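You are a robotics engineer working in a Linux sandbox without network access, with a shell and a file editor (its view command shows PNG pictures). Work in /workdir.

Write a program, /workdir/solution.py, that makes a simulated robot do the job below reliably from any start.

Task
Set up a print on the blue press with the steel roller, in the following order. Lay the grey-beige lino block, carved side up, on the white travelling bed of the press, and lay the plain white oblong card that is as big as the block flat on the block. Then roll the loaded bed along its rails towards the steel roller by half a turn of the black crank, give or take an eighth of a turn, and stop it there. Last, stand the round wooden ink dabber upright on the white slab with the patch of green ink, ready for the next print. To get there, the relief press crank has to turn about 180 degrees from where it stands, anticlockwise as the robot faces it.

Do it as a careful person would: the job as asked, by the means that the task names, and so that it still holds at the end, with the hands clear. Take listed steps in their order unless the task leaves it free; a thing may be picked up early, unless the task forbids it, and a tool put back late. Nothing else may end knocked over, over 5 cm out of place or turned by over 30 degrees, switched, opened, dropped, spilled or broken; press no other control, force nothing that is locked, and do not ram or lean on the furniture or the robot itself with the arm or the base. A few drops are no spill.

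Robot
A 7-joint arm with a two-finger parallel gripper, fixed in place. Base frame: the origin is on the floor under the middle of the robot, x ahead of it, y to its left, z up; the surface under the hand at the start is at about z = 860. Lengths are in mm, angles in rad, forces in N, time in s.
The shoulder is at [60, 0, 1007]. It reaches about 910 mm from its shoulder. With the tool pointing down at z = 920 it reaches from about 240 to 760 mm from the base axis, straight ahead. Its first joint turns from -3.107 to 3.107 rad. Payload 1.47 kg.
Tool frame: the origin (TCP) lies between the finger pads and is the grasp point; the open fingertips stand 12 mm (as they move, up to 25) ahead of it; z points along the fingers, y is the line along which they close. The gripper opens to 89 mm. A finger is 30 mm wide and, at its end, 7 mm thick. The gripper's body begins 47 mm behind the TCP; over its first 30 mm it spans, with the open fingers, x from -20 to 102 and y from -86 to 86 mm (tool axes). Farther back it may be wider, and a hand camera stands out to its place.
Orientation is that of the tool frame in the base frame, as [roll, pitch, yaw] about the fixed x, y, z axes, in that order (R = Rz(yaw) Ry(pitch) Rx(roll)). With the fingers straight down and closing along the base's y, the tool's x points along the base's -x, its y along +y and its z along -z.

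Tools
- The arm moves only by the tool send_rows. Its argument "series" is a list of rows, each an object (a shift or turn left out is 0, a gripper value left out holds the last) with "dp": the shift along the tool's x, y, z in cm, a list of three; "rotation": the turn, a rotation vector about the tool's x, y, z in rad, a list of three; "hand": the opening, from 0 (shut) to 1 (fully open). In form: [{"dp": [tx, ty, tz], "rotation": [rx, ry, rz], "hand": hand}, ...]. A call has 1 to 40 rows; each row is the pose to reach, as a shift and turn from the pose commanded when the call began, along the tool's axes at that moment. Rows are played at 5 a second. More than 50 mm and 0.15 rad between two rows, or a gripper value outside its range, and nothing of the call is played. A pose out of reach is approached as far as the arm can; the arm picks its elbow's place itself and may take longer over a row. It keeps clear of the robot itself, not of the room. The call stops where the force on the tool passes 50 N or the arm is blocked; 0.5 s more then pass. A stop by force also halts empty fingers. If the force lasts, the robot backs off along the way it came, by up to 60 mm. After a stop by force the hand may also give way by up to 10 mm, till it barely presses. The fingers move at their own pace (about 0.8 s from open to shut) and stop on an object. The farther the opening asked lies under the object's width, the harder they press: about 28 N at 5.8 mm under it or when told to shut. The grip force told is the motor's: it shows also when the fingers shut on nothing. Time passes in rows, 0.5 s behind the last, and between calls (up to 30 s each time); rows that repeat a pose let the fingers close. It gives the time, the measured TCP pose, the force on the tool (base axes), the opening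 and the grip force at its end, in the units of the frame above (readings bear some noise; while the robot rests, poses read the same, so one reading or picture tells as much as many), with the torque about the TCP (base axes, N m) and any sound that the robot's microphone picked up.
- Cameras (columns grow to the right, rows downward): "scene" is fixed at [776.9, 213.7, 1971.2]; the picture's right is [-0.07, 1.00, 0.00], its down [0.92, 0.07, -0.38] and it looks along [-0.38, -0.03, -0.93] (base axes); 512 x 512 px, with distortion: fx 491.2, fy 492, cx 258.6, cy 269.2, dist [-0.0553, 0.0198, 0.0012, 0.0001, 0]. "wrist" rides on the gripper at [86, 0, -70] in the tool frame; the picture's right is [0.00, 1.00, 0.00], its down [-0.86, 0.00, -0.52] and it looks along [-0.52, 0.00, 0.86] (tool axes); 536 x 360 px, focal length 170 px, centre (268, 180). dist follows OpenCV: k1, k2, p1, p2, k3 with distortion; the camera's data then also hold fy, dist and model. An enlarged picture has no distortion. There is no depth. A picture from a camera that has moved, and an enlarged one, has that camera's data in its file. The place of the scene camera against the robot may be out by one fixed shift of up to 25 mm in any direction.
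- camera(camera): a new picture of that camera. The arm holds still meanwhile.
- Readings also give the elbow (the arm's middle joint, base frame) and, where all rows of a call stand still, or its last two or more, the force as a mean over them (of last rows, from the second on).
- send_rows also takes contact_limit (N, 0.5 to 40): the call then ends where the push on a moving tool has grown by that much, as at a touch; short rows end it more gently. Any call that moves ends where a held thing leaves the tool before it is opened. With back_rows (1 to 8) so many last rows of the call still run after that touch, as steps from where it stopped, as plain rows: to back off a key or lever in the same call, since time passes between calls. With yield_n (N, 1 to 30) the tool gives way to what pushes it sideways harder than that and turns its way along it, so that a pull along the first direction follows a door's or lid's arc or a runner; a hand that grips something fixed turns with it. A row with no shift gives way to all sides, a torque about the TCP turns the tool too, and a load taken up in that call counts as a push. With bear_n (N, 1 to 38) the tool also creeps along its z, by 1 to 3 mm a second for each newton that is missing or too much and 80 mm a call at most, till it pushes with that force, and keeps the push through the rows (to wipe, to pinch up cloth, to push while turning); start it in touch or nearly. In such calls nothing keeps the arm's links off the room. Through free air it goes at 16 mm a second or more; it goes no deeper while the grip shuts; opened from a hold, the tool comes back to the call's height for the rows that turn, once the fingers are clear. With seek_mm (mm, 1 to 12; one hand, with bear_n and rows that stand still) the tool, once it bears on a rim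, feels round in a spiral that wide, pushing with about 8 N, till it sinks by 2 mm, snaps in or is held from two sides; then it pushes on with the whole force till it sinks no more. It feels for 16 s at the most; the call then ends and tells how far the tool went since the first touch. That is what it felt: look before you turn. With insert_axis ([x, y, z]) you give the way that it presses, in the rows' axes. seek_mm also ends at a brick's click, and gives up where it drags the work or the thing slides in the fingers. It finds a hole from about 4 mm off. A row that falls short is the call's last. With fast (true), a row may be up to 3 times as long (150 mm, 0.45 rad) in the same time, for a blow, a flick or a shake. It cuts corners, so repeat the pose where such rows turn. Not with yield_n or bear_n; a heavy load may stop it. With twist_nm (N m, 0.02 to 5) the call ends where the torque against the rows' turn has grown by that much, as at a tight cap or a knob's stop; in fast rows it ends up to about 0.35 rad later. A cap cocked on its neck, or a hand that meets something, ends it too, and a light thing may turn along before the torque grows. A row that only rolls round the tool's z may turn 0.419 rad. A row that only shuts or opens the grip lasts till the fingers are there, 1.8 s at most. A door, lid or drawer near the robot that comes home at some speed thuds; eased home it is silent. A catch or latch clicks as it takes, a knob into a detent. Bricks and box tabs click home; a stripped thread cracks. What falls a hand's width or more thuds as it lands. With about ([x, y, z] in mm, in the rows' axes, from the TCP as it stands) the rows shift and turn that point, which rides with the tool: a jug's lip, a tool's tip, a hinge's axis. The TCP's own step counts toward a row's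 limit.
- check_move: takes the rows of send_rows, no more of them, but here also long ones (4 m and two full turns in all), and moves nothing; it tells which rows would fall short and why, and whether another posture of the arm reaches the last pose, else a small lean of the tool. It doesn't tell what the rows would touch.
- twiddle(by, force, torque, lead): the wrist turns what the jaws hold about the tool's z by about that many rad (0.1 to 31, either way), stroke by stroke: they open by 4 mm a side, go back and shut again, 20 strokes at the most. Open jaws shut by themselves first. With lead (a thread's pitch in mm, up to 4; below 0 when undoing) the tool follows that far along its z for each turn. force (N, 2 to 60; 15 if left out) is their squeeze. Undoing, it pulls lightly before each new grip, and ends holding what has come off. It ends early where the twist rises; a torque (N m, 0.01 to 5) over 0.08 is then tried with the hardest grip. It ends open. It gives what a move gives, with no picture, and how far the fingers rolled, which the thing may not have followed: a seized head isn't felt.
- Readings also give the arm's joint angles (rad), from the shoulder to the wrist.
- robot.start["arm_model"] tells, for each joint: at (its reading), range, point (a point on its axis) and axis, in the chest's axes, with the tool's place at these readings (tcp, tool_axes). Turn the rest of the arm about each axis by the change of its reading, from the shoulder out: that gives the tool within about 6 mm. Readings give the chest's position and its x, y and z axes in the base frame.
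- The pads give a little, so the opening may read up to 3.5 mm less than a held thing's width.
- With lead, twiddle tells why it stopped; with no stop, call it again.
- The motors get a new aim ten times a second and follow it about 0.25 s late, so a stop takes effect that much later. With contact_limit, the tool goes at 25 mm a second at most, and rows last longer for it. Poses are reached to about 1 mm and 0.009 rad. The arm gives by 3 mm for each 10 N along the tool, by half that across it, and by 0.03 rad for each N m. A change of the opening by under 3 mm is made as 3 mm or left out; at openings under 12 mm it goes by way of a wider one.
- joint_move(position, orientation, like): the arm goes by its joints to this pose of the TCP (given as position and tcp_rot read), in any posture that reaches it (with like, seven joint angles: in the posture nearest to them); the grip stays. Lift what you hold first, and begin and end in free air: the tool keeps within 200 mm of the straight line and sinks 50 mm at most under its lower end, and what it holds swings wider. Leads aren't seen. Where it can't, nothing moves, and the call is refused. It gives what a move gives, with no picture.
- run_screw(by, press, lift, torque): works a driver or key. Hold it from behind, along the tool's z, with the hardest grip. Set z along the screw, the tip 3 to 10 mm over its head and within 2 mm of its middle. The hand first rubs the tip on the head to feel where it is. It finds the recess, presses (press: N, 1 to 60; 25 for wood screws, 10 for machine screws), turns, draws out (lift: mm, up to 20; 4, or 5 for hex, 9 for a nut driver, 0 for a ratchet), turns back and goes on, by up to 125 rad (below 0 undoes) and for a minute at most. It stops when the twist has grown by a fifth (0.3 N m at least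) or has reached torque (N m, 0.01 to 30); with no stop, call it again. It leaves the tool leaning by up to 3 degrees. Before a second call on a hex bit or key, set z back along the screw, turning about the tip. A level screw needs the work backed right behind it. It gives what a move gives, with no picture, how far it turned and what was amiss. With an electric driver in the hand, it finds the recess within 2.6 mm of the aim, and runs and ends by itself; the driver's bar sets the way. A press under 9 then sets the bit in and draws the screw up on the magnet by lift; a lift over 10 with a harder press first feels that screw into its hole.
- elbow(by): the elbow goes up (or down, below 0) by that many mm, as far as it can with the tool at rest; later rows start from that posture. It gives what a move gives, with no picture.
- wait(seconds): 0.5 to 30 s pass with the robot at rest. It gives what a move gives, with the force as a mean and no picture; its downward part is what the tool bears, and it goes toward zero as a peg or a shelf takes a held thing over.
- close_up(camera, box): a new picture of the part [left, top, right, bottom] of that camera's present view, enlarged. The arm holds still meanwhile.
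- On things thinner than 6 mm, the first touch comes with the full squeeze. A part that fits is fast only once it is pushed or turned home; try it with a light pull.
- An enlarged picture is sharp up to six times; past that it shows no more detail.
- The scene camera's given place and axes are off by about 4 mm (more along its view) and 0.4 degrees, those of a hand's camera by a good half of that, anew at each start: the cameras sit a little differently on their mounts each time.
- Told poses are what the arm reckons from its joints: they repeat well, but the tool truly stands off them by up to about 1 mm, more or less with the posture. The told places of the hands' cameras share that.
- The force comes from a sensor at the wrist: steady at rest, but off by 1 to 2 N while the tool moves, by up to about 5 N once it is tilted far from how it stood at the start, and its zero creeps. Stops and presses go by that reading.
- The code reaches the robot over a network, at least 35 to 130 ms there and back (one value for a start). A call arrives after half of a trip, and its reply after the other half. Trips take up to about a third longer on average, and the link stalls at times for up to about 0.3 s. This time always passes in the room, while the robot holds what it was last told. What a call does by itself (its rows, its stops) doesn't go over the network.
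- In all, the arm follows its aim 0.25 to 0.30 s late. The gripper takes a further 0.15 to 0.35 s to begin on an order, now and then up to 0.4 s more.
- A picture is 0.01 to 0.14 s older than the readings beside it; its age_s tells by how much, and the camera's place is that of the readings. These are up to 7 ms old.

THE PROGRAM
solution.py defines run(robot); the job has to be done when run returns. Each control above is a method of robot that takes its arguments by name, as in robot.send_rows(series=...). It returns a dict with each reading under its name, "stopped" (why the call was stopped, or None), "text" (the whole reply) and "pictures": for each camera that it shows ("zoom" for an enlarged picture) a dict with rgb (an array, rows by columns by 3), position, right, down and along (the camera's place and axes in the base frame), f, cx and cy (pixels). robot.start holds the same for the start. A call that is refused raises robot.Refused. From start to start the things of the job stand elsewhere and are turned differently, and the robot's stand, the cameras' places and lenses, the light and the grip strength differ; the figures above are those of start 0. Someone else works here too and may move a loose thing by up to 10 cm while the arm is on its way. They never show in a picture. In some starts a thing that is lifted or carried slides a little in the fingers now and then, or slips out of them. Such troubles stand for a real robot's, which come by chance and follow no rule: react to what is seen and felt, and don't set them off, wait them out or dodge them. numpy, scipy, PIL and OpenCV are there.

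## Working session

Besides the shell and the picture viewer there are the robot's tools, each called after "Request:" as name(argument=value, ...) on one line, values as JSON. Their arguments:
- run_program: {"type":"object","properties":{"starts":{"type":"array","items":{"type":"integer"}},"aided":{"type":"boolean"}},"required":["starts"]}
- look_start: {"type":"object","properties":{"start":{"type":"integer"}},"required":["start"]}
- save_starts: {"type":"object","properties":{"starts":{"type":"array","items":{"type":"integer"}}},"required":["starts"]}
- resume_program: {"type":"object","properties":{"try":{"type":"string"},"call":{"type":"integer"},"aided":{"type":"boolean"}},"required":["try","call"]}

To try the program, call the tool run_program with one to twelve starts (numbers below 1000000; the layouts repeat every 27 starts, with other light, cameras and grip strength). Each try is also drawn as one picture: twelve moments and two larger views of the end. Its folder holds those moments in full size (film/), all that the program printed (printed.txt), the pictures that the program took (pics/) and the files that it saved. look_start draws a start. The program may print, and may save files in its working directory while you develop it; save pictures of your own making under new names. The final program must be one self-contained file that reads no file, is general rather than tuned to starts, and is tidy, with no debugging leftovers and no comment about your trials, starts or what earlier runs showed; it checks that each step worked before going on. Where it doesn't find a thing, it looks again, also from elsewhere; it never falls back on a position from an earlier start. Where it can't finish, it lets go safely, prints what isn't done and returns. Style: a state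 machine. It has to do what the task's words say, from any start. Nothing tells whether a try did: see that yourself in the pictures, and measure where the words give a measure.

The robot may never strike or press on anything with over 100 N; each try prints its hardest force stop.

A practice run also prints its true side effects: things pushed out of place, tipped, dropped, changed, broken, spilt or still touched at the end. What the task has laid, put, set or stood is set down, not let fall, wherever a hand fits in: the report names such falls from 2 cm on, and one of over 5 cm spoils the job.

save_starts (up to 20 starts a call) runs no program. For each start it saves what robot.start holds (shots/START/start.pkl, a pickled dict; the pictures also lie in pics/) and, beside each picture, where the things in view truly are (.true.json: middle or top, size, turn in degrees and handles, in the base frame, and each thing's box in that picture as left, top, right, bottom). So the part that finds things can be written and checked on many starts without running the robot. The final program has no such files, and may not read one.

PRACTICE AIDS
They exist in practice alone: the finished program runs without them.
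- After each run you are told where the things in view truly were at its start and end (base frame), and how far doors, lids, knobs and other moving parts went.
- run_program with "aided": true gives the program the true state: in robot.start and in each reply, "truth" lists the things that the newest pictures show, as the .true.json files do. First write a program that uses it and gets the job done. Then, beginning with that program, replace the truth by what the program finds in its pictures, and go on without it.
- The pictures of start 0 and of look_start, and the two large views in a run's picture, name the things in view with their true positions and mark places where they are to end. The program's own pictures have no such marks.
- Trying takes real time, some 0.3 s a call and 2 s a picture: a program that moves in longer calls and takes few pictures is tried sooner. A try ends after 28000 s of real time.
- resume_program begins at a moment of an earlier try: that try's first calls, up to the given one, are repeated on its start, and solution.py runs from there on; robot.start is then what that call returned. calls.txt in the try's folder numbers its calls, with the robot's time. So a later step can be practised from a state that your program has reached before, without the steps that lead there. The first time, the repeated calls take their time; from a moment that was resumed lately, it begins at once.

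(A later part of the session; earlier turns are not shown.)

View /workdir/tmp/o.png

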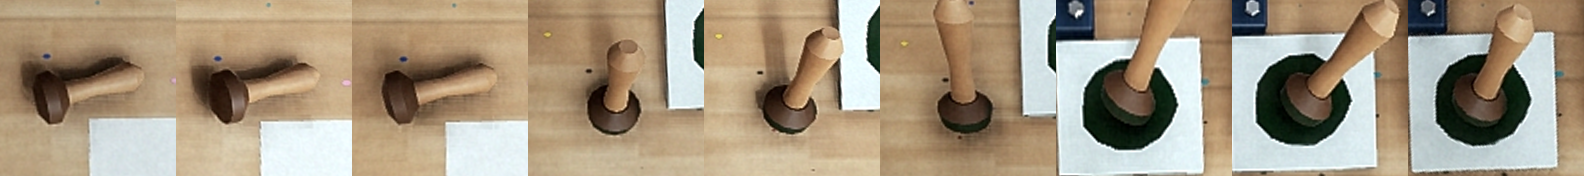

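```bash
cd /workdir && ls && wc -l src/*.py && cat tmp/final.sh tmp/build.sh && ls runs | tail -8
```

```text
pics
runs
shots
solution.py
src
start0
tmp
   262 src/a_head.py
   248 src/b_arm.py
   276 src/c_slide.py
   508 src/d_vision.py
   582 src/e_job.py
   179 src/f_look.py
    64 src/z_aided.py
  2119 total
#!/bin/bash
cd /workdir/src
cat a_head.py b_arm.py c_slide.py d_vision.py e_job.py f_look.py > ../solution.py
cd ..; python - <<'P'
import ast,re,collections
s=open('solution.py').read().rstrip('\n')+'\n'; open('solution.py','w').write(s)
for i,l in enumerate(s.split('\n'),1):
    if len(l)>120 or l!=l.rstrip(): print(i,len(l),l)
t=ast.parse(s); use=collections.Counter(); defs=set()
for n in ast.walk(t):
    if isinstance(n,ast.Name): (use.update([n.id]) if isinstance(n.ctx,ast.Load) else defs.add(n.id))
    elif isinstance(n,ast.Attribute): (use.update([n.attr]) if isinstance(n.ctx,ast.Load) else defs.add(n.attr))
    elif isinstance(n,(ast.FunctionDef,ast.ClassDef)): defs.add(n.name)
    elif isinstance(n,ast.alias): defs.add(n.asname or n.name)
print('unused',[d for d in defs if not use[d]])
for f in ast.walk(t):
    if isinstance(f,ast.FunctionDef):
        ld={n.id for n in ast.walk(f) if isinstance(n,ast.Name) and isinstance(n.ctx,ast.Load)}
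        st={n.id for n in ast.walk(f) if isinstance(n,ast.Name) and isinstance(n.ctx,ast.Store)}|{a.arg for a in f.args.args}
        u=st-ld-{'_','self'}
        if u: print(f.name,u)
print(len(s.split('\n')),'lines', 'triple blank' if '\n\n\n\n' in s else '')
P
#!/bin/bash
# build.sh aided|aidedv
cd /workdir/src
cat a_head.py b_arm.py c_slide.py d_vision.py e_job.py f_look.py z_aided.py > ../solution.py
[ "$1" = v ] && sed -i 's/^VERBOSE=False/VERBOSE=True/' ../solution.py
python -c "exec(open('../solution.py').read())"
074_start5022
074_start5027
075_start5023
075_start5026
075_start5027
076_start5020
076_start5025
076_start5026
```

```bash
cd /workdir && cat src/a_head.py && cat src/d_vision.py
```

```text
"""Sets up a print: block on the bed, card on the block, half a turn of the crank, dabber on the ink.

The block and the card are too wide and too thin to be picked off the bench, so each is slid part way
over the bench's front edge, pinched by its faces, and hinged down again where it belongs.

Everything is reckoned in the press's frame (mm, rad): the origin lies on the floor under the middle
of the roller, x runs along the rails to the right, y away from the robot and z up.
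"""
from collections import Counter, namedtuple
from itertools import combinations, product

import cv2
import numpy as np
from scipy.interpolate import RegularGridInterpolator
from scipy.ndimage import gaussian_filter1d
from scipy.spatial.transform import Rotation

rad = np.radians
UP = np.array([0.0, 0.0, 1.0])
QUARTER = np.pi / 2

# The press and the things of the job.
BENCH_Z, BENCH_LEFT = 860.0, -360.0
FOOT_Z, BED_Z = 873.0, 946.0
BED_HALF = np.array([120.0, 90.0])
BED_X = -163.0                # middle of the bed while the crank points up
BED_TRAVEL = 28.0             # mm for each rad of the crank
CRANK_Z, CRANK_RADIUS = 980.0, 85.0
HANDLE_Y, HANDLE_RADIUS = (-175.0, -123.0), 12.0
SHEET_HALF = np.array([60.0, 45.0])
THICKNESS = {"block": 6.0, "card": 0.7}
SLAB_HALF, SLAB_THICKNESS = np.array([65.0, 60.0]), 8.0
DABBER_RADIUS, DABBER_HEIGHT = 22.0, 95.0
LEANING_TILT, LYING_TILT = rad(31), rad(98)      # a fallen dabber rests on its foot's bevel, or on its side

# The hand.
FULL_GAP = 89.0
CAMERA = np.array([86.0, 0.0, -70.0])
SIGHT = np.array([-0.225, 0.0, 0.974])       # a line of sight from the camera that clears the fingers well
CHAMFER = rad(33)             # of a fingertip's back
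WRIST_LENGTH = 247.0
TRAVEL_Z = 1140.0             # the arm changes its posture at this height

Way = namedtuple("Way", "p R gap")      # a pose of the tool and the opening of the fingers


class Trouble(Exception):
    """A step went amiss; the job looks again and goes on."""


class GiveUp(Exception):
    """The job can't be finished."""


# ---------------------------------------------------------------- geometry

def heading(angle):
    """Level unit vector(s) at that angle from the x axis."""
    angle = np.asarray(angle, float)
    return np.stack([np.cos(angle), np.sin(angle), np.zeros_like(angle)], -1)


def yawed(angle):
    """Rotation matrix (or matrices) about the vertical."""
    x = heading(angle)
    return np.stack([x, np.cross(UP, x), np.broadcast_to(UP, x.shape)], -1)


def wrap(angle, period=2 * np.pi):
    return (angle + period / 2) % period - period / 2


def apart(a, b):
    """The level distance between two places."""
    return np.hypot(a[0] - b[0], a[1] - b[1])


def at_height(point, z):
    return np.array([point[0], point[1], z], float)


def leaning(course, lean):
    """The turn that swings fingers which point down towards `course`."""
    return Rotation.from_rotvec(lean * heading(course - QUARTER)).as_matrix()


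def upright(yaw, lean=0.0):
    """Fingers down and side by side; the camera faces `yaw` and the fingers lean that way."""
    return leaning(yaw, lean) @ yawed(yaw) @ np.diag([1.0, -1.0, -1.0])


def flatwise(yaw, dip, camera_side):
    """One finger over the other, pointing along `yaw` and `dip` below level; camera left (1) or right (-1)."""
    z = np.array([np.cos(dip), 0.0, -np.sin(dip)])
    x = np.array([0.0, camera_side, 0.0])
    return yawed(yaw) @ np.column_stack([x, np.cross(z, x), z])


def shifted(way, by):
    return way._replace(p=way.p + by)


def subdivide(paths, step, turn):
    """Cuts paths of equally many ways into short steps: positions, orientations and gaps, each [path, step]."""
    p, R, gap = (np.array([[way[k] for way in path] for path in paths], float) for k in range(3))
    out = [(p[:, 0], R[:, 0], gap[:, 0])]
    for i in range(p.shape[1] - 1):
        shift = p[:, i + 1] - p[:, i]
        twist = Rotation.from_matrix(R[:, i].transpose(0, 2, 1) @ R[:, i + 1]).as_rotvec()
        need = max(np.linalg.norm(shift, axis=1).max() / step, np.linalg.norm(twist, axis=1).max() / turn)
        count = max(1, int(np.ceil(need)))
        for t in np.arange(1, count + 1) / count:
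            out.append((p[:, i] + t * shift, R[:, i] @ Rotation.from_rotvec(t * twist).as_matrix(),
                        gap[:, i] + t * (gap[:, i + 1] - gap[:, i])))
    return tuple(np.stack(column, 1) for column in zip(*out))


def placed(points, p, R):
    """Points given in the tool's frame [..., n, 3], with the tool at the poses p, R."""
    return points @ np.swapaxes(R, -1, -2) + p[..., None, :]


def outline(pose, half, z):
    """Corners (the first four) and further rim points of rectangles at pose[..., (x, y, yaw)]."""
    rim = np.array([(1, 1), (-1, 1), (-1, -1), (1, -1), (1, 0), (-1, 0),
                    (0.33, 1), (-0.33, 1), (0.33, -1), (-0.33, -1)]) * half
    pose = np.asarray(pose, float)
    middle = np.concatenate([pose[..., :2], np.full(pose.shape[:-1] + (1,), z)], -1)
    return placed(np.pad(rim, ((0, 0), (0, 1))), middle, yawed(pose[..., 2]))


def handle_point(angle, y):
    """Axis of the crank's handle; the angle runs anticlockwise from the top, as the robot faces it."""
    angle, y = np.broadcast_arrays(angle, y)
    return np.stack([-CRANK_RADIUS * np.sin(angle), y, CRANK_Z + CRANK_RADIUS * np.cos(angle)], -1)


def shortfall(value, wanted, least=0.0):
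    """A cost: 0 from `wanted` up, 1 at `least`, and endless below that."""
    return np.where(value < least, np.inf, (np.maximum(wanted - value, 0) / (wanted - least)) ** 2)


# ---------------------------------------------------------------- shapes of the hand and the room

def knuckle_angle(gap):
    return np.arcsin((gap / 2 - 9) / 55)


def tip_length(gap):
    """How far the fingertips stand ahead of the TCP."""
    return 55 * np.cos(knuckle_angle(gap)) - 29.9


def hand_spheres(gap):
    """Centres [..., n, 3] and radii of spheres that fill the hand, bar the very fingertips."""
    gap = np.asarray(gap, float)
    tip, swing = tip_length(gap), knuckle_angle(gap) + rad(27)
    spheres = [(0, 0, -150, 42), (0, 0, -195, 42), (0, 0, -240, 48),
               (-42, 0, -101, 24), (55, 0, -100, 22), (86, 0, -78, 27)]
    for side in (-1, 1):
        spheres += [(0, side * 27, -72, 27), (0, side * 18, -110, 36),
                    (0, side * (23 + 55 * np.sin(swing)), 55 * np.cos(swing) - 97, 14)]
        spheres += [(x, side * (gap / 2 + 5), tip - back, 9) for x in (-8, 8) for back in (22, 38)]
    centres = np.stack([np.stack(np.broadcast_arrays(x, y, z, gap)[:3], -1) for x, y, z, _ in spheres], -2)
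    return centres, np.array([sphere[3] for sphere in spheres], float)


def fingertips(gap):
    """Points that fill the last centimetres of both fingers."""
    return np.array([(x, side * (gap / 2 + part * np.interp(back, (0, 10), (6, 13))), tip_length(gap) - back)
                     for x in np.linspace(-16, 16, 17) for side in (-1, 1)
                     for part in np.linspace(0, 1, 4) for back in np.arange(0, 16, 1.0)])


def pushing_offset(R, gap, ahead, height):
    """From the spot on the ground under the edge that the fingers push along `ahead`, to the TCP.

    The fingers just touch the ground, and the pushed edge reaches up to `height`."""
    points = fingertips(gap) @ R.T
    ground = points[:, 2].min()
    low = points[points[:, 2] <= ground + height]
    front = low[low @ ahead > (low @ ahead).max() - 0.5]
    return -at_height(front.mean(0), ground)


def box(xs, ys, zs):
    """An upright box as (middle, half sizes, yaw)."""
    ends = np.array([xs, ys, zs], float)
    return ends.mean(1), np.abs(ends[:, 1] - ends[:, 0]) / 2, 0.0


def standing(pose, half, z, height):
    """The box round a thing that rests at the height z; it reaches well down into what bears the thing."""
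    return at_height(pose, z + height / 2 - 50), np.array([*half, height / 2 + 50]), pose[2]


def bench(edge):
    """The bench, whose front is at y = `edge`."""
    return box((BENCH_LEFT, 2000), (edge, 190), (0, BENCH_Z))


def crank_boxes(angle):
    x, _, z = handle_point(angle, 0.0)
    reach = HANDLE_RADIUS + 2
    return [box((x - reach, x + reach), (HANDLE_Y[0] - 2, -112), (z - reach, z + reach)),
            box((min(x, 0) - 12, max(x, 0) + 12), (-126, -112), (min(z, CRANK_Z) - 12, max(z, CRANK_Z) + 12))]


def furniture(edge):
    """The press without its crank, and what stands round it."""
    return [box((BENCH_LEFT, 2000), (edge - 30, 190), (0, BENCH_Z - 55)),   # drawers and their handles
            box((-2000, 2000), (158, 600), (0, 1040)),                      # upstand
            box((-2000, 2000), (175, 600), (0, 2500)),                      # wall
            box((-2000, 2000), (20, 600), (1310, 2500)),                    # shelf
            box((-2000, -385), (-170, 600), (0, 1100)),                     # drying rack
            box((-2000, -370), (80, 600), (0, 1500)),
            box((440, 2000), (-215, 600), (0, 1150)),                       # things farther along the bench
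            box((450, 2000), (edge, 600), (0, BENCH_Z + 20)),
            box((-292, 297), (-118, 118), (0, FOOT_Z)),                     # foot of the press
            box((-285, 290), (-86, 86), (0, BED_Z)),                        # rails
            box((-285, 290), (-91, 91), (BED_Z - 18, BED_Z)),               # the bed, wherever it stands
            box((-30, 30), (-100, 100), (0, 1012)),                         # roller
            box((-50, 50), (-114, -92), (0, 1054)),                         # side frames
            box((-50, 50), (92, 114), (0, 1054))]


def clearance(boxes, points):
    """Distance from each point to the nearest box; below 0 inside one."""
    x, y, z = np.moveaxis(np.asarray(points, np.float32), -1, 0).copy()
    best = np.full(x.shape, 1000, np.float32)
    for middle, half, yaw in boxes:
        (mx, my, mz), (hx, hy, hz) = middle.tolist(), half.tolist()
        a, b = x - mx, y - my
        if yaw:
            cos, sin = float(np.cos(yaw)), float(np.sin(yaw))
            a, b = cos * a + sin * b, cos * b - sin * a
        a, b, c = np.abs(a) - hx, np.abs(b) - hy, np.abs(z - mz) - hz
        outside = np.sqrt(np.maximum(a, 0) ** 2 + np.maximum(b, 0) ** 2 + np.maximum(c, 0) ** 2)
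        best = np.minimum(best, outside + np.minimum(np.maximum(np.maximum(a, b), c), 0))
    return best


def hand_room(boxes, p, R, gap):
    """The distance of the hand, at each of the poses, from the nearest box."""
    centres, radii = hand_spheres(gap)
    return (clearance(boxes, placed(centres, p, R)) - radii).min(-1)


def hand_cost(boxes, p, R, gap, least=2.0):
    """The cost of the hand's nearness to the boxes along the poses [..., step]; endless where it would meet one."""
    centres, radii = hand_spheres(gap)
    points = placed(centres, p, R).astype(np.float32)
    return sum(shortfall((clearance([one], points) - radii).min((-1, -2)), 18.0, least) for one in boxes)


def rod_distance(points, a, b):
    """Distance of points [..., n, 3] from the segment a to b."""
    a, span = a[..., None, :], (b - a)[..., None, :]
    t = np.clip(((points - a) * span).sum(-1) / (span * span).sum(-1), 0, 1)
    return np.linalg.norm(points - a - t[..., None] * span, axis=-1)


# ---------------------------------------------------------------- seeing
# Colours are (lightness, warmth, pinkness) on a log scale, and are judged against the surface round a thing.

COLOUR_AXES = np.array([[1 / 3, 1, 1], [1 / 3, 0, -2], [1 / 3, -1, 1]], np.float32)

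# Where a thing is seen; how well its colours and its outline show there, and how much of it is in sight (0 to 1).
Sighting = namedtuple("Sighting", "pose match support seen")


class View:
    """A picture placed in the arm's working frame; what the hand hides in a wrist picture is left out."""

    def __init__(self, picture, arm, from_wrist=True):
        self.eye = arm.axes.T @ (picture["position"] - arm.origin)
        self.frame = arm.axes.T @ np.column_stack([picture[axis] for axis in ("right", "down", "along")])
        self.focal = np.array([picture["f"], picture.get("fy", picture["f"])])
        self.centre = np.array([picture["cx"], picture["cy"]])
        self.distortion = picture.get("dist", (0.0,) * 5)
        blur = max(0.4, picture["f"] / 600) if from_wrist else 0.6
        self.image = np.log(cv2.GaussianBlur(picture["rgb"].astype(np.float32), (0, 0), blur) + 8) @ COLOUR_AXES
        self.tool = arm.here.R
        if from_wrist:
            self.correct(arm.camera_error)
            self.hide_hand(arm.here._replace(gap=arm.reply["finger_gap"]))

    def correct(self, error):
        """Allows for a shift and a turn of the camera, given in the tool's frame."""
        self.eye = self.eye + self.tool @ error[:3]
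        self.frame = Rotation.from_rotvec(self.tool @ error[3:]).as_matrix() @ self.frame

    def hide_hand(self, hand):
        p, R, gap = hand
        tip, swing = tip_length(gap), knuckle_angle(gap) + rad(27)
        knuckle_y, knuckle_z = 23 + 55 * np.sin(swing), 55 * np.cos(swing) - 97
        heel = [(gap / 2 - 1, tip - 52), (gap / 2 + 16, tip - 42)]
        finger = [(gap / 2 - 1, tip + 1), (gap / 2 + 7, tip + 1), (gap / 2 + 13, tip - 10)]
        knuckle = [(knuckle_y + 4, knuckle_z + 4), (knuckle_y + 8, knuckle_z - 10), (knuckle_y - 35, knuckle_z - 15)]
        hulls = [[(x, side * y, z) for x in (-15, 15) for y, z in heel + part]
                 for part in (finger, knuckle) for side in (-1, 1)]
        hulls.append([(x, y, z) for x, z in ((26, -48), (40, -80)) for y in (-70, 70)])
        for hull in hulls:
            self.hide(placed(np.array(hull), p, R))

    def hide(self, corners):
        """Leaves out what a convex body with those corners hides."""
        pixels, hidden = self.pixels(corners), np.zeros(self.image.shape[:2], np.uint8)
        if np.isfinite(pixels).all():
            cv2.fillConvexPoly(hidden, cv2.convexHull(pixels.astype(np.int32)), 1)
        self.image[hidden > 0] = np.nan

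    def pixels(self, points):
        x, y, depth = np.moveaxis((points - self.eye) @ self.frame, -1, 0)
        x, y = (np.clip(value / np.maximum(depth, 1.0), -9, 9) for value in (x, y))
        k1, k2, p1, p2, k3 = self.distortion
        r2 = np.minimum(x * x + y * y, 1.0)
        radial = 1 + r2 * (k1 + r2 * (k2 + r2 * k3))
        bent = np.stack([x * radial + 2 * p1 * x * y + p2 * (r2 + 2 * x * x),
                         y * radial + 2 * p2 * x * y + p1 * (r2 + 2 * y * y)], -1)
        return np.where(depth[..., None] > 1, bent * self.focal + self.centre, np.nan)

    def colours(self, points):
        """The colours at which points [..., n, 3] are seen; NaN out of sight."""
        pixels = np.nan_to_num(self.pixels(points), nan=-9).astype(np.float32)
        found = cv2.remap(self.image, pixels.reshape(-1, *pixels.shape[-2:]), None, cv2.INTER_LINEAR,
                          borderValue=(np.nan,) * 3)
        return found.reshape(points.shape)

    def surface(self, zone, z):
< truncated lines 331-516 >
...aws = rad(np.arange(0, 360, 10)) if tilt else [0.0]

    def off_handle(self, points, eye, yaw):
        """How far points of the foot's plane lie outside the handle's image; all is given from the foot's middle."""
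        offs = []
        for height, radius in self.HANDLE:
            centre = (height - self.FOOT_Z) * yawed(yaw) @ self.axis
            spread = eye[2] / (eye[2] - centre[2])
            offs.append(np.linalg.norm((points - eye - spread * (centre - eye))[..., :2], axis=-1) - radius * spread)
        return np.min(offs, 0)

    def weigh(self, points, eye=None, yaw=0.0):
        out = np.linalg.norm(points, axis=-1) - DABBER_RADIUS
        off = np.inf if eye is None else self.off_handle(points, eye, yaw)
        return balanced((out < -0.5) & (out > -12) & (off > 1), (out < 8) & ((out > 0.5) & (off > 1) | (off < -2)))

    def sightings(self, view, zone, level, surface):
        def best(zone, step, weigh, count):
            points = widened(zone, step, self.REACH, level + self.FOOT_Z)
            evidence = like_dark_wood(view.colours(points) - surface) * (points[..., 0] > BENCH_LEFT)
            return best_matches([(evidence, weigh)], zone, step, self.REACH, [0.0], count)

        rim = DABBER_RADIUS * heading(np.arange(17) * np.pi / 8)
        for (_, rough), yaw in product(best(zone, 3.0, self.weigh, 4), self.yaws):
            eye = view.eye - at_height(rough, level + self.FOOT_Z)
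            match, pose = best(around(rough, 16), 1.0, lambda points: self.weigh(points, eye, yaw), 1)[0]
            middle = at_height(pose, level + self.FOOT_Z)
            normals = rim[self.off_handle(1.15 * rim, view.eye - middle, yaw) > 1] / DABBER_RADIUS
            normals = normals[middle[0] + (DABBER_RADIUS + 5) * normals[:, 0] > BENCH_LEFT]
            inner, outer = (view.colours(middle + normals[None] * (DABBER_RADIUS + out))[0] for out in (-4, 5))
            wood_ends = like_dark_wood(inner - surface) - like_dark_wood(outer - surface) > 0.3
            lighter, _, pinker = (outer - inner).T
            step, seen = wood_ends | (lighter > 0.22) | (pinker < -0.2), np.isfinite(lighter)
            knob = middle + (self.KNOB_Z - self.FOOT_Z) * yawed(yaw) @ self.axis
            light, warmth, _ = view.colours(knob[None, None])[0, 0] - surface
            match *= 3.3 if light > -0.65 and warmth > -0.15 else 1.8
            yield Sighting(at_height(pose, yaw), match, step[seen].sum() / max(seen.sum(), 1),
                           seen.sum() / max(len(seen), 6))


class LyingDabber:
    """The dabber on its side, from above. Its pose is that of the foot's middle, with x towards the knob."""

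    AXIS_Z, REACH, SCALE = 19.0, 90.0, (0.2, 0.08, 0.1)
    PROFILE = np.array([(-12, 14), (-5, 22.5), (4, 22.5), (14, 14), (14.1, 10), (38, 8.5), (74, 12.5), (83, 5)])

    def outside(self, points):
        x, y = points[..., 0], np.abs(points[..., 1])
        return np.max([y - np.interp(x, *self.PROFILE.T), self.PROFILE[0, 0] - x, x - self.PROFILE[-1, 0]], 0)

    def weigh(self, points):
        out, x = self.outside(points), points[..., 0]
        return balanced((out < 0) & (x < 13), (out > 1) & (out < 9) & (x < 10) | (out < -3) & (x > 20) & (x < 70))

    def weigh_rim(self, points):
        out, by_handle = self.outside(points), points[..., 0] > 24
        return balanced(by_handle & (np.abs(out) < 2.5), by_handle & ((out < -5) | (out > 6) & (out < 11)))

    def fit(self, view, pose, level):
        """The pose near the given one at which the outline shows best, its support, and how much of it is seen."""
        right, left = (np.pad(self.PROFILE * (1, side), ((0, 0), (0, 1))) for side in (-1, 1))
        pieces = pieces_of([*left[3::-1], *right[:4]], 2) + pieces_of([*right[4:], *left[:3:-1]], 4)
        rim, normals, _ = (np.array(column) for column in zip(*pieces))
        poses = pose + np.array(list(product(np.arange(-4.0, 5), repeat=3))) * (1, 1, 0.025)
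        middles = poses * (1, 1, 0) + (level + self.AXIS_Z) * UP
        colours = [view.colours(placed(rim + out * normals, middles, yawed(poses[:, 2]))) for out in (-6, -2, 2, 6)]
        within, across, beyond = np.linalg.norm(np.diff(colours, axis=0) / self.SCALE, axis=-1)
        edges = across - np.minimum(within, beyond)
        best = np.nan_to_num(np.tanh(edges / 1.5)).sum(1).argmax()
        seen = np.isfinite(edges[best])
        return poses[best], (edges[best] > 0.4).sum() / max(seen.sum(), 1), seen.mean()

    def sightings(self, view, zone, level, surface):
        colours = view.colours(widened(zone, 2.0, self.REACH, level + self.AXIS_Z)) - surface
        change = np.linalg.norm(np.gradient(colours / self.SCALE, axis=(0, 1)), axis=(0, 3))
        foot = np.maximum(like_dark_wood(colours), like_ink(colours))
        layers = [(1.5 * foot, self.weigh), (all_of(change / 0.5), self.weigh_rim)]
        for match, pose in best_matches(layers, zone, 2.0, self.REACH, rad(np.arange(0, 360, 6)), 3):
            pose, support, seen = self.fit(view, pose, level)
            core = placed(grid((22, 71, -3, 4), 2.0, self.AXIS_Z), at_height(pose, level), yawed(pose[2]))
            colours = view.colours(core).mean(0) - surface
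            wooden = (colours[:, 0] > -0.5) & (woodiness(colours) > -0.04) & (colours[:, 2] > -0.06)
            yield Sighting(pose, match - (1 - wooden.mean()), support, seen)


LOOKS = {"slab": Oblong(SLAB_HALF, SLAB_THICKNESS, like_paper, (0.12, 0.08, 0.07), patch=45.0, allowance=-0.09),
         "block": Oblong(SHEET_HALF - 1.5, THICKNESS["block"], like_lino, (0.25, 0.08, 0.07), allowance=0.09),
         "card": Oblong(SHEET_HALF, THICKNESS["card"], like_paper, (0.12, 0.08, 0.07)),
         "dabber": Dabber()}
LEANING_DABBER, LYING_DABBER = Dabber(LEANING_TILT), LyingDabber()
BLOCK_ON_BED = Oblong(SHEET_HALF - 1.5, THICKNESS["block"], like_lino_on_white, (0.15, 0.08, 0.1))
CARD_ON_BLOCK = Oblong(SHEET_HALF, THICKNESS["card"], None, (0.05, 0.08, 0.1))


def likeliest(sightings, leniency=0.0):
    """The best of the sightings that are good enough, or None."""
    good = [one for one in sightings if one.match > 0.42 and one.seen > 0.6
            and min(one.support - 0.6, one.match + one.support - 1.25) > -leniency]
    return max(good, key=lambda one: one.match + one.support * np.sqrt(one.seen), default=None)


def spot_fallen(views, zone, surfaces):
    """The pose and the tilt of a dabber in the zone that doesn't stand upright, or None.

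    From one side a standing handle may seem to lie or lean, but it doesn't seem so alike from two."""
    lying, leaning_over = [], []
    for view, surface in zip(views, surfaces):
        flat, askew, straight = (likeliest(look.sightings(view, zone, BENCH_Z, surface))
                                 for look in (LYING_DABBER, LEANING_DABBER, LOOKS["dabber"]))
        lying += [flat] if flat else []
        leaning_over += [askew] if askew and askew.match > (straight.match if straight else 0.6) + 0.15 else []
    for sightings, tilt, tolerance in ((lying, LYING_TILT, rad(10)), (leaning_over, LEANING_TILT, rad(25))):
        for one, other in combinations(sightings, 2):
            best = likeliest((one, other), leniency=-0.15)
            if best and apart(one.pose, other.pose) < 8 and abs(wrap(one.pose[2] - other.pose[2])) < tolerance:
                return best.pose, tilt
    return None


def spot_stack(view, near, bed_x, white):
    """The poses of the card and of the block under it, near a pose on the bed; None if no card shows there."""
    def card_rim(points):
        out = (np.abs(points[..., :2]) - SHEET_HALF).max(-1)
        return balanced((out < 0) & (out > -6), (out > 0) & (out < 4))

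    step, reach, level = 1.5, 85.0, BED_Z + THICKNESS["block"]
    zone, yaws = np.add(around(near, 48), (0, 0, -42, 0)), near[2] + rad(np.arange(-30, 31, 2))
    colours = view.colours(widened(zone, step, reach, level)) - white
    paper = np.nan_to_num(np.clip(colours[..., 0] / 0.25, -1, 0.3) - np.clip(colours[..., 1] / 0.15, 0, 1))
    card, support, _ = CARD_ON_BLOCK.fit(view, best_matches([(paper, card_rim)], zone, step, reach, yaws, 1)[0][1],
                                         level, (4.0, 3.0))
    points = widened(zone, step, reach, level)
    out = (np.abs((points - at_height(card, level)) @ yawed(card[2]))[..., :2] - SHEET_HALF).max(-1)
    lino = like_lino_on_white(colours)
    if support < 0.55 or (lino[out < -3] > 0).mean() > 0.15:
        return None

    def block_top(points):
        return (np.abs(points[..., :2]) <= SHEET_HALF).all(-1)

    on_bed = (np.abs(points[..., :2] - (bed_x, 0)) < BED_HALF - 4).all(-1)
    bare = np.where(out > 0, np.where(on_bed, lino, -0.2), 0.01)
    return card, best_matches([(bare, block_top)], zone, step, reach, card[2] + rad(np.arange(-30, 31)), 1)[0][1]


def shows_carving(view, pose, level):
    """Whether the lightness varies over the middle of the block, whose back is plain."""
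    points = placed(grid((-42, 42, -26, 26), 1.0, THICKNESS["block"]), at_height(pose, level), yawed(pose[2]))
    light = view.colours(points)[..., 0]
    light = np.where(np.isfinite(light), light, np.nanmedian(light))
    return np.median(np.abs(cv2.GaussianBlur(light, (0, 0), 1.5) - cv2.GaussianBlur(light, (0, 0), 8))) > 0.018


def spot_press(views, zone, step, yaws):
    """The press's rough pose in the zone, by its blue foot and its white bed, and how well it matches (to 1)."""
    def within(points, *parts):
        x, y = points[..., 0], points[..., 1]
        return np.any([(x > x0) & (x < x1) & (y > y0) & (y < y1) for x0, x1, y0, y1 in parts], 0)

    def foot(points):
        return balanced(within(points, (-288, 293, -116, -98), (70, 293, -116, 60)),
                        within(points, (-288, 335, -160, -120), (300, 335, -120, 60)))

    def bed(points):
        return balanced(within(points, (-280, -55, -88, 88)),
                        within(points, (-310, 290, -120, -96), (-310, -288, -96, 88), (70, 290, -96, 88)))

    reach, blue, white = 375.0, 0.0, 0.0
    for view in views:
        low, high = (view.colours(widened(zone, step, reach, z)) for z in (BENCH_Z + 12, BED_Z))
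        usual = np.nanmedian(view.image[..., 0])
        blue += all_of((-0.2 - low[..., 1]) / 0.15, (usual - 0.2 - low[..., 0]) / 0.2) / len(views)
        white += all_of((0.24 - np.abs(high[..., 1])) / 0.06, (high[..., 0] - usual + 0.1) / 0.15) / len(views)
    match, pose = best_matches([(blue / 2, foot), (white / 2, bed)], zone, step, reach, yaws, 1)[0]
    return pose, match


def fit_press(views, pose):
    """The press's exact pose and the error of the hand's camera, by the edges of the foot and of the bed in
    several views; and their support. The views are corrected on the way."""
    foot = [piece for corners, count in (([(-285, -114.5), (-60, -114.5)], 6), ([(60, -114.5), (285, -114.5)], 6),
                                         ([(290, -60), (290, 60)], 4))
            for piece in pieces_of([(x, y, BENCH_Z + 12.5) for x, y in corners], count)]
    bed = pieces_of(outline((BED_X, 0, 0), BED_HALF, BED_Z)[[0, 1, 2, 3, 0]], 6)
    error, units = np.zeros(6), np.array([1, 1, 1, 400, 400, 400])
    stiffness = np.array([0.01, 0.01, 0.01, 2, 1, 1, 0.5, 3, 3, 3])
    for reach in (16.0, 8.0, 4.0, 3.0):
        found = []
        for view, (pieces, scale) in product(views, ((foot, (0.5, 0.5, 2.0)), (bed, (0.15, 0.2, 0.2)))):
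            places, normals, offsets, strengths, rows = measure_pieces(view, pieces, scale, pose, reach)
            rays = places - view.eye
            slopes = (rays * normals).sum(1) / rays[:, 2]        # above 0 the side under the edge shows
            by_shift = np.outer(slopes, UP) - normals
            by_error = np.hstack([by_shift @ view.tool, np.cross(rays, by_shift) @ view.tool])
            found.append([part[slopes < 0.1] for part in
                          (np.hstack([rows, by_error / units]), offsets + by_error @ error, strengths)])
        change, shown = best_change(*map(np.concatenate, zip(*found)), reach, stiffness)
        for view in views:
            view.correct(change[4:] / units - error)
        pose, error = pose + change[:3] / (1, 1, 50), change[4:] / units
    return pose, error, shown.sum() / max(len(shown), 40)


def straight_edge(view, corners, count, scale):
    """How far outward of the corners' line an edge is seen; None where it doesn't show."""
    middles, normals, lengths = (np.array(column) for column in zip(*pieces_of(corners, count)))
    offsets, strengths = edge_offsets(view, middles, normals, lengths, 7.0, scale)
    offsets = offsets[strengths > 0.9]
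    agreeing = np.abs(offsets - offsets[:, None]) < 1.5
    if len(offsets) == 0 or agreeing.sum(1).max() < max(3, count / 4):
        return None
    return offsets[agreeing[agreeing.sum(1).argmax()]].mean()


def steepest_rise(profile, width):
    """Where the profile rises most, comparing `width` values on either side."""
    return np.convolve(profile, np.repeat([1, -1], width), "valid").argmax() + width


def spot_bench_edge(view, wood, xs, ys):
    """The y of the bench's front edge in that stretch, or None."""
    points = grid((*xs, *ys), 2.0, BENCH_Z)
    y = points[steepest_rise(like_bench(view.colours(points) - wood).mean(1), 6), 0, 1] - 1
    offset = straight_edge(view, [(x, y, BENCH_Z) for x in xs], int((xs[1] - xs[0]) / 25), (0.25, 0.08, 0.06))
    return None if offset is None else y - offset


def bed_colour(view, x):
    """The colour of the bed's long margins, between x and the roller."""
    colours = view.colours(np.concatenate([grid((x, -55, y, y + 18), 3.0, BED_Z) for y in (-84, 66)])).reshape(-1, 3)
    return np.nanmedian(colours[np.argsort(-colours[:, 0])[:len(colours) // 2]], 0)


def spot_bed(view):
    """The x of the bed's middle, by its left end, or None."""
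    points = grid((-340, -70, -70, 10), 2.0, BED_Z)
    colours = view.colours(points) - bed_colour(view, -150)
    white = all_of((colours[..., 0] + 0.35) / 0.1, (0.15 - np.abs(colours[..., 1])) / 0.05)
    x = points[0, steepest_rise(white.mean(0), 12), 0] - 1
    offset = straight_edge(view, [(x, y, BED_Z) for y in (10, -75)], 6, (0.15, 0.2, 0.2))
    return None if offset is None else x - offset + BED_HALF[0]


def spot_crank(view, wood, near):
    """The crank's angle: the given one, or one near it where its black handle shows clearly."""
    angles = near + rad(np.arange(-12.0, 13.0))
    y, out = (part.ravel() for part in np.meshgrid(np.arange(HANDLE_Y[0] - 14, -132, 3), np.arange(-22.0, 23, 2)))
    axis = handle_point(angles[:, None], y)
    across = np.cross(axis - view.eye, (0, 1, 0))
    points = axis + out[:, None] * across / np.linalg.norm(across, axis=-1, keepdims=True)
    beyond = np.maximum(np.abs(out) - HANDLE_RADIUS, HANDLE_Y[0] - y)
    scores = gaussian_filter1d(like_black(view.colours(points) - wood) @ balanced(beyond < -1, beyond > 2), 2)
    return angles[scores.argmax()] if scores.max() > 0.55 else near
```

```bash
cd /workdir && sed -n 66,262p src/d_vision.py
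```

```text
        return found.reshape(points.shape)

    def surface(self, zone, z):
        """The commonest colour in a zone (x from, x to, y from, y to) at that height; NaN out of sight."""
        colours = self.colours(grid(zone, 5.0, z)).reshape(-1, 3)
        colours = colours[np.isfinite(colours[:, 0])]
        return np.median(colours, 0) if len(colours) > 50 else np.full(3, np.nan)


def grid(zone, step, z):
    """Points [y, x] that cover a zone."""
    x, y = np.meshgrid(np.arange(zone[0], zone[1], step), np.arange(zone[2], zone[3], step))
    return np.stack([x, y, np.full(x.shape, z)], -1)


def around(place, reach):
    return place[0] - reach, place[0] + reach, place[1] - reach, place[1] + reach


def all_of(*margins):
    """Evidence from -1 to 1 that all the margins are positive; 0 where nothing is seen."""
    return np.nan_to_num(np.tanh(np.min(margins, 0))).astype(np.float32)


def woodiness(colour):
    """Warmth, allowing for the way in which wood pales in bright light."""
    return colour[..., 1] + 0.35 * np.maximum(colour[..., 0], -0.4)


def like_lino(colour):
    light, warmth, pink = np.moveaxis(colour, -1, 0)
    return all_of((-0.055 - woodiness(colour)) / 0.06, (0.41 - light + warmth) / 0.05, (light + 0.9) / 0.2,
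                  (warmth + 0.36) / 0.05, (0.07 - np.abs(pink + 0.01)) / 0.02)


def like_lino_on_white(colour):
    return all_of((colour[..., 1] - 0.1) / 0.04, (-0.2 - colour[..., 0]) / 0.1, (colour[..., 0] + 1.3) / 0.2)


def like_paper(colour):
    light, warmth, pink = np.moveaxis(colour, -1, 0)
    return all_of((light - warmth - 0.4) / 0.12, (-0.14 - warmth) / 0.06, (light - 0.02) / 0.1, (pink + 0.07) / 0.03)


def like_bench(colour):
    return all_of((woodiness(colour) + 0.13) / 0.04, (0.05 - colour[..., 2]) / 0.02, (colour[..., 0] + 1.2) / 0.2)


def like_dark_wood(colour):
    light, warmth, pink = np.moveaxis(np.nan_to_num(colour), -1, 0)
    return np.clip([(-0.3 - light) / 0.6, (warmth + 0.2) / 0.15, 0.4 + pink / 0.17], 0, 1).prod(0)


def like_ink(colour):
    light, _, pink = np.moveaxis(np.nan_to_num(colour), -1, 0)
    return np.clip([(-0.3 - light) / 0.6, (-0.15 - pink) / 0.15], 0, 1).prod(0)


def like_black(colour):
    return all_of((-0.55 - colour[..., 0]) / 0.3, (colour[..., 1] + 0.75) / 0.1)


def best_matches(layers, zone, step, reach, yaws, count):
    """The best poses in the zone, well apart, each with its score.

    A layer is (evidence on the zone's grid widened by `reach`, function that weighs points in the thing's frame)."""
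    span = np.arange(-round(reach / step), round(reach / step) + 1) * step
    points = np.stack([*np.meshgrid(span, span), np.zeros((len(span),) * 2)], -1)
    scores = np.array([sum(cv2.matchTemplate(np.float32(evidence), np.float32(weigh(points @ yawed(yaw))), cv2.TM_CCORR)
                           for evidence, weigh in layers) for yaw in yaws])
    best, found = scores.max(0), []
    for _ in range(count):
        row, column = np.unravel_index(best.argmax(), best.shape)
        pose = np.array([zone[0] + column * step, zone[2] + row * step, yaws[scores[:, row, column].argmax()]])
        found.append((best[row, column], pose))
        cv2.circle(best, (int(column), int(row)), int(12 / step) + 4, -9, -1)
    return found


def widened(zone, step, reach, z):
    reach = round(reach / step) * step
    return grid(np.add(zone, (-reach, reach + step, -reach, reach + step)), step, z)


def balanced(inside, outside):
    return inside / inside.sum() / 2 - outside / outside.sum() / 2


def edge_offsets(view, middles, normals, lengths, reach, scale):
    """For each piece of edge: how far out along its normal the colour within gives way, and how clearly.

    `scale` is what counts as a clear change in each of the colour's three parts."""
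    out = np.arange(-reach - 3, reach + 3.1, 0.5)
    along = np.cross(UP, normals)[:, None] * np.outer(lengths, np.linspace(-0.4, 0.4, 9))[..., None]
    points = (middles[:, None] + along)[:, :, None] + normals[:, None, None] * out[:, None]
    colours = view.colours(points.reshape(len(middles), -1, 3)).reshape(points.shape).mean(1)
    seen = np.isfinite(colours).all((1, 2))
    offsets, strengths = np.zeros(len(middles)), np.full(len(middles), np.nan)
    if seen.any():
        ratio = np.exp((colours[seen] - np.median(colours[seen, :3], (0, 1))) @ np.linalg.inv(COLOUR_AXES))
        unlike = np.linalg.norm((ratio - 1) @ COLOUR_AXES / scale, axis=-1)
        rise = 4 * gaussian_filter1d(unlike, 2.0, order=1, mode="nearest")
        best = (rise[:, 6:-6] / (1 + unlike[:, :-12])).argmax(1) + 6
        near = np.abs(np.arange(len(out)) - best[:, None]) <= 4
        steep = near * np.maximum(rise - 0.6 * (rise * near).max(1, keepdims=True), 1e-6)
        pieces = np.arange(len(best))
        offsets[seen] = steep @ out / steep.sum(1)
        strengths[seen] = np.maximum(unlike[pieces, best + 3], unlike[pieces, best + 6]) - unlike[pieces, best - 6]
    return offsets, strengths


def pieces_of(corners, count):
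    """Cuts level edges, from corner to corner with the thing on the left, into (middle, outward normal, length)."""
    pieces = []
    for a, b in zip(np.array(corners[:-1], float), np.array(corners[1:], float)):
        length = np.linalg.norm(b - a)
        pieces += [(a + t * (b - a), np.cross(b - a, UP) / length, 0.9 * length / count)
                   for t in 0.04 + 0.92 * (np.arange(count) + 0.5) / count]
    return pieces


def measure_pieces(view, pieces, scale, pose, reach):
    """Of the pieces in sight, for a thing at `pose`: places, normals, offsets, strengths, and how the offsets
    grow with the thing's x, y, yaw (by 1/50 rad) and with the blur that swells it."""
    middles, normals, lengths = (np.array(column) for column in zip(*pieces))
    middles, normals = middles @ yawed(pose[2]).T, normals @ yawed(pose[2]).T
    rows = np.column_stack([normals[:, :2], np.cross(middles, normals)[:, 2] / 50, np.ones(len(pieces))])
    middles = middles + at_height(pose, 0)
    offsets, strengths = edge_offsets(view, middles, normals, lengths, reach, scale)
    return [column[np.isfinite(strengths)] for column in (middles, normals, offsets, strengths, rows)]


def best_change(rows, offsets, strengths, reach, stiffness):
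    """The change of the unknowns that explains the offsets, bar stray ones, and which pieces bear it out."""
    change = np.zeros(len(stiffness))
    for tolerance in reach / np.array([1, 1.5, 2, 2]):
        weights = np.clip(strengths - 0.4, 0, 1.5) / (1 + ((offsets - rows @ change) / tolerance) ** 2) ** 2
        change = np.linalg.solve(rows.T * weights @ rows + np.diag(stiffness), rows.T * weights @ offsets)
    return change, (strengths > 0.9) & (np.abs(offsets - rows @ change) < 2.2)


class Oblong:
    """A flat thing, known by its four edges and by its colour, which a round patch in the middle doesn't share.

    The `allowance` is added to its match: more for a faint thing, less for one that others resemble."""

    def __init__(self, half, height, evidence, scale, patch=0.0, allowance=0.0):
        self.half, self.height, self.evidence, self.scale = half, height, evidence, scale
        self.patch, self.allowance = patch, allowance

    def weigh(self, points):
        out, radius = (np.abs(points[..., :2]) - self.half).max(-1), np.linalg.norm(points, axis=-1)
        return balanced((out < 0) & (radius >= self.patch * 1.1), (out > 1) & (out < 11) | (radius < self.patch * 0.8))

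    def weigh_rim(self, points):
        off = np.abs((np.abs(points[..., :2]) - self.half).max(-1))
        return balanced(off < 2.5, (off > 5) & (off < 11))

    def fit(self, view, pose, level, reaches=(8.0, 4.0, 3.0)):
        """Moves the outline from `pose` on to the picture's edges: the new pose, its support, and how much is seen."""
        pieces = pieces_of(outline((0, 0, 0), self.half, level + self.height)[[0, 1, 2, 3, 0]], 4)
        for reach in reaches:
            _, _, offsets, strengths, rows = measure_pieces(view, pieces, self.scale, pose, reach)
            change, shown = best_change(rows, offsets, strengths, reach, (0.03, 0.03, 0.03, 3))
            pose = pose + change[:3] / (1, 1, 50)
        return pose, shown.sum() / max(len(shown), 1), len(shown) / len(pieces)

    def sightings(self, view, zone, level, surface):
        """The likeliest places in the zone, for a thing that rests at `level` on a surface of that colour."""
        step, reach = 3.0, np.hypot(*self.half) + 12
        colours = view.colours(widened(zone, step, reach, level + self.height)) - surface
        change = np.linalg.norm(np.gradient(colours / self.scale, axis=(0, 1)), axis=(0, 3))
        layers = [(0.75 * self.evidence(colours), self.weigh), (all_of(change / 0.6), self.weigh_rim)]
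        for match, pose in best_matches(layers, zone, step, reach, rad(np.arange(-90, 90, 5)), 4):
            pose, support, seen = self.fit(view, pose, level)
            yield Sighting(pose, match + self.allowance, support, seen)


class Dabber:
    """It is known by its dark round foot, part of which the handle hides, and by the pale knob over it.

    With a `tilt`, it leans on its foot's bevel, and the yaw of its pose tells which way."""

    FOOT_Z, KNOB_Z, REACH = 12.0, 85.0, 36.0
    HANDLE = ((26, 11), (40, 9), (55, 11), (70, 13), (80, 14), (92, 9))         # height, radius

    def __init__(self, tilt=0.0):
        self.axis = np.array([np.sin(tilt), 0.0, np.cos(tilt)])
        self.yaws = rad(np.arange(0, 360, 10)) if tilt else [0.0]

    def off_handle(self, points, eye, yaw):
        """How far points of the foot's plane lie outside the handle's image; all is given from the foot's middle."""
        offs = []
        for height, radius in self.HANDLE:
            centre = (height - self.FOOT_Z) * yawed(yaw) @ self.axis
            spread = eye[2] / (eye[2] - centre[2])
            offs.append(np.linalg.norm((points - eye - spread * (centre - eye))[..., :2], axis=-1) - radius * spread)
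```

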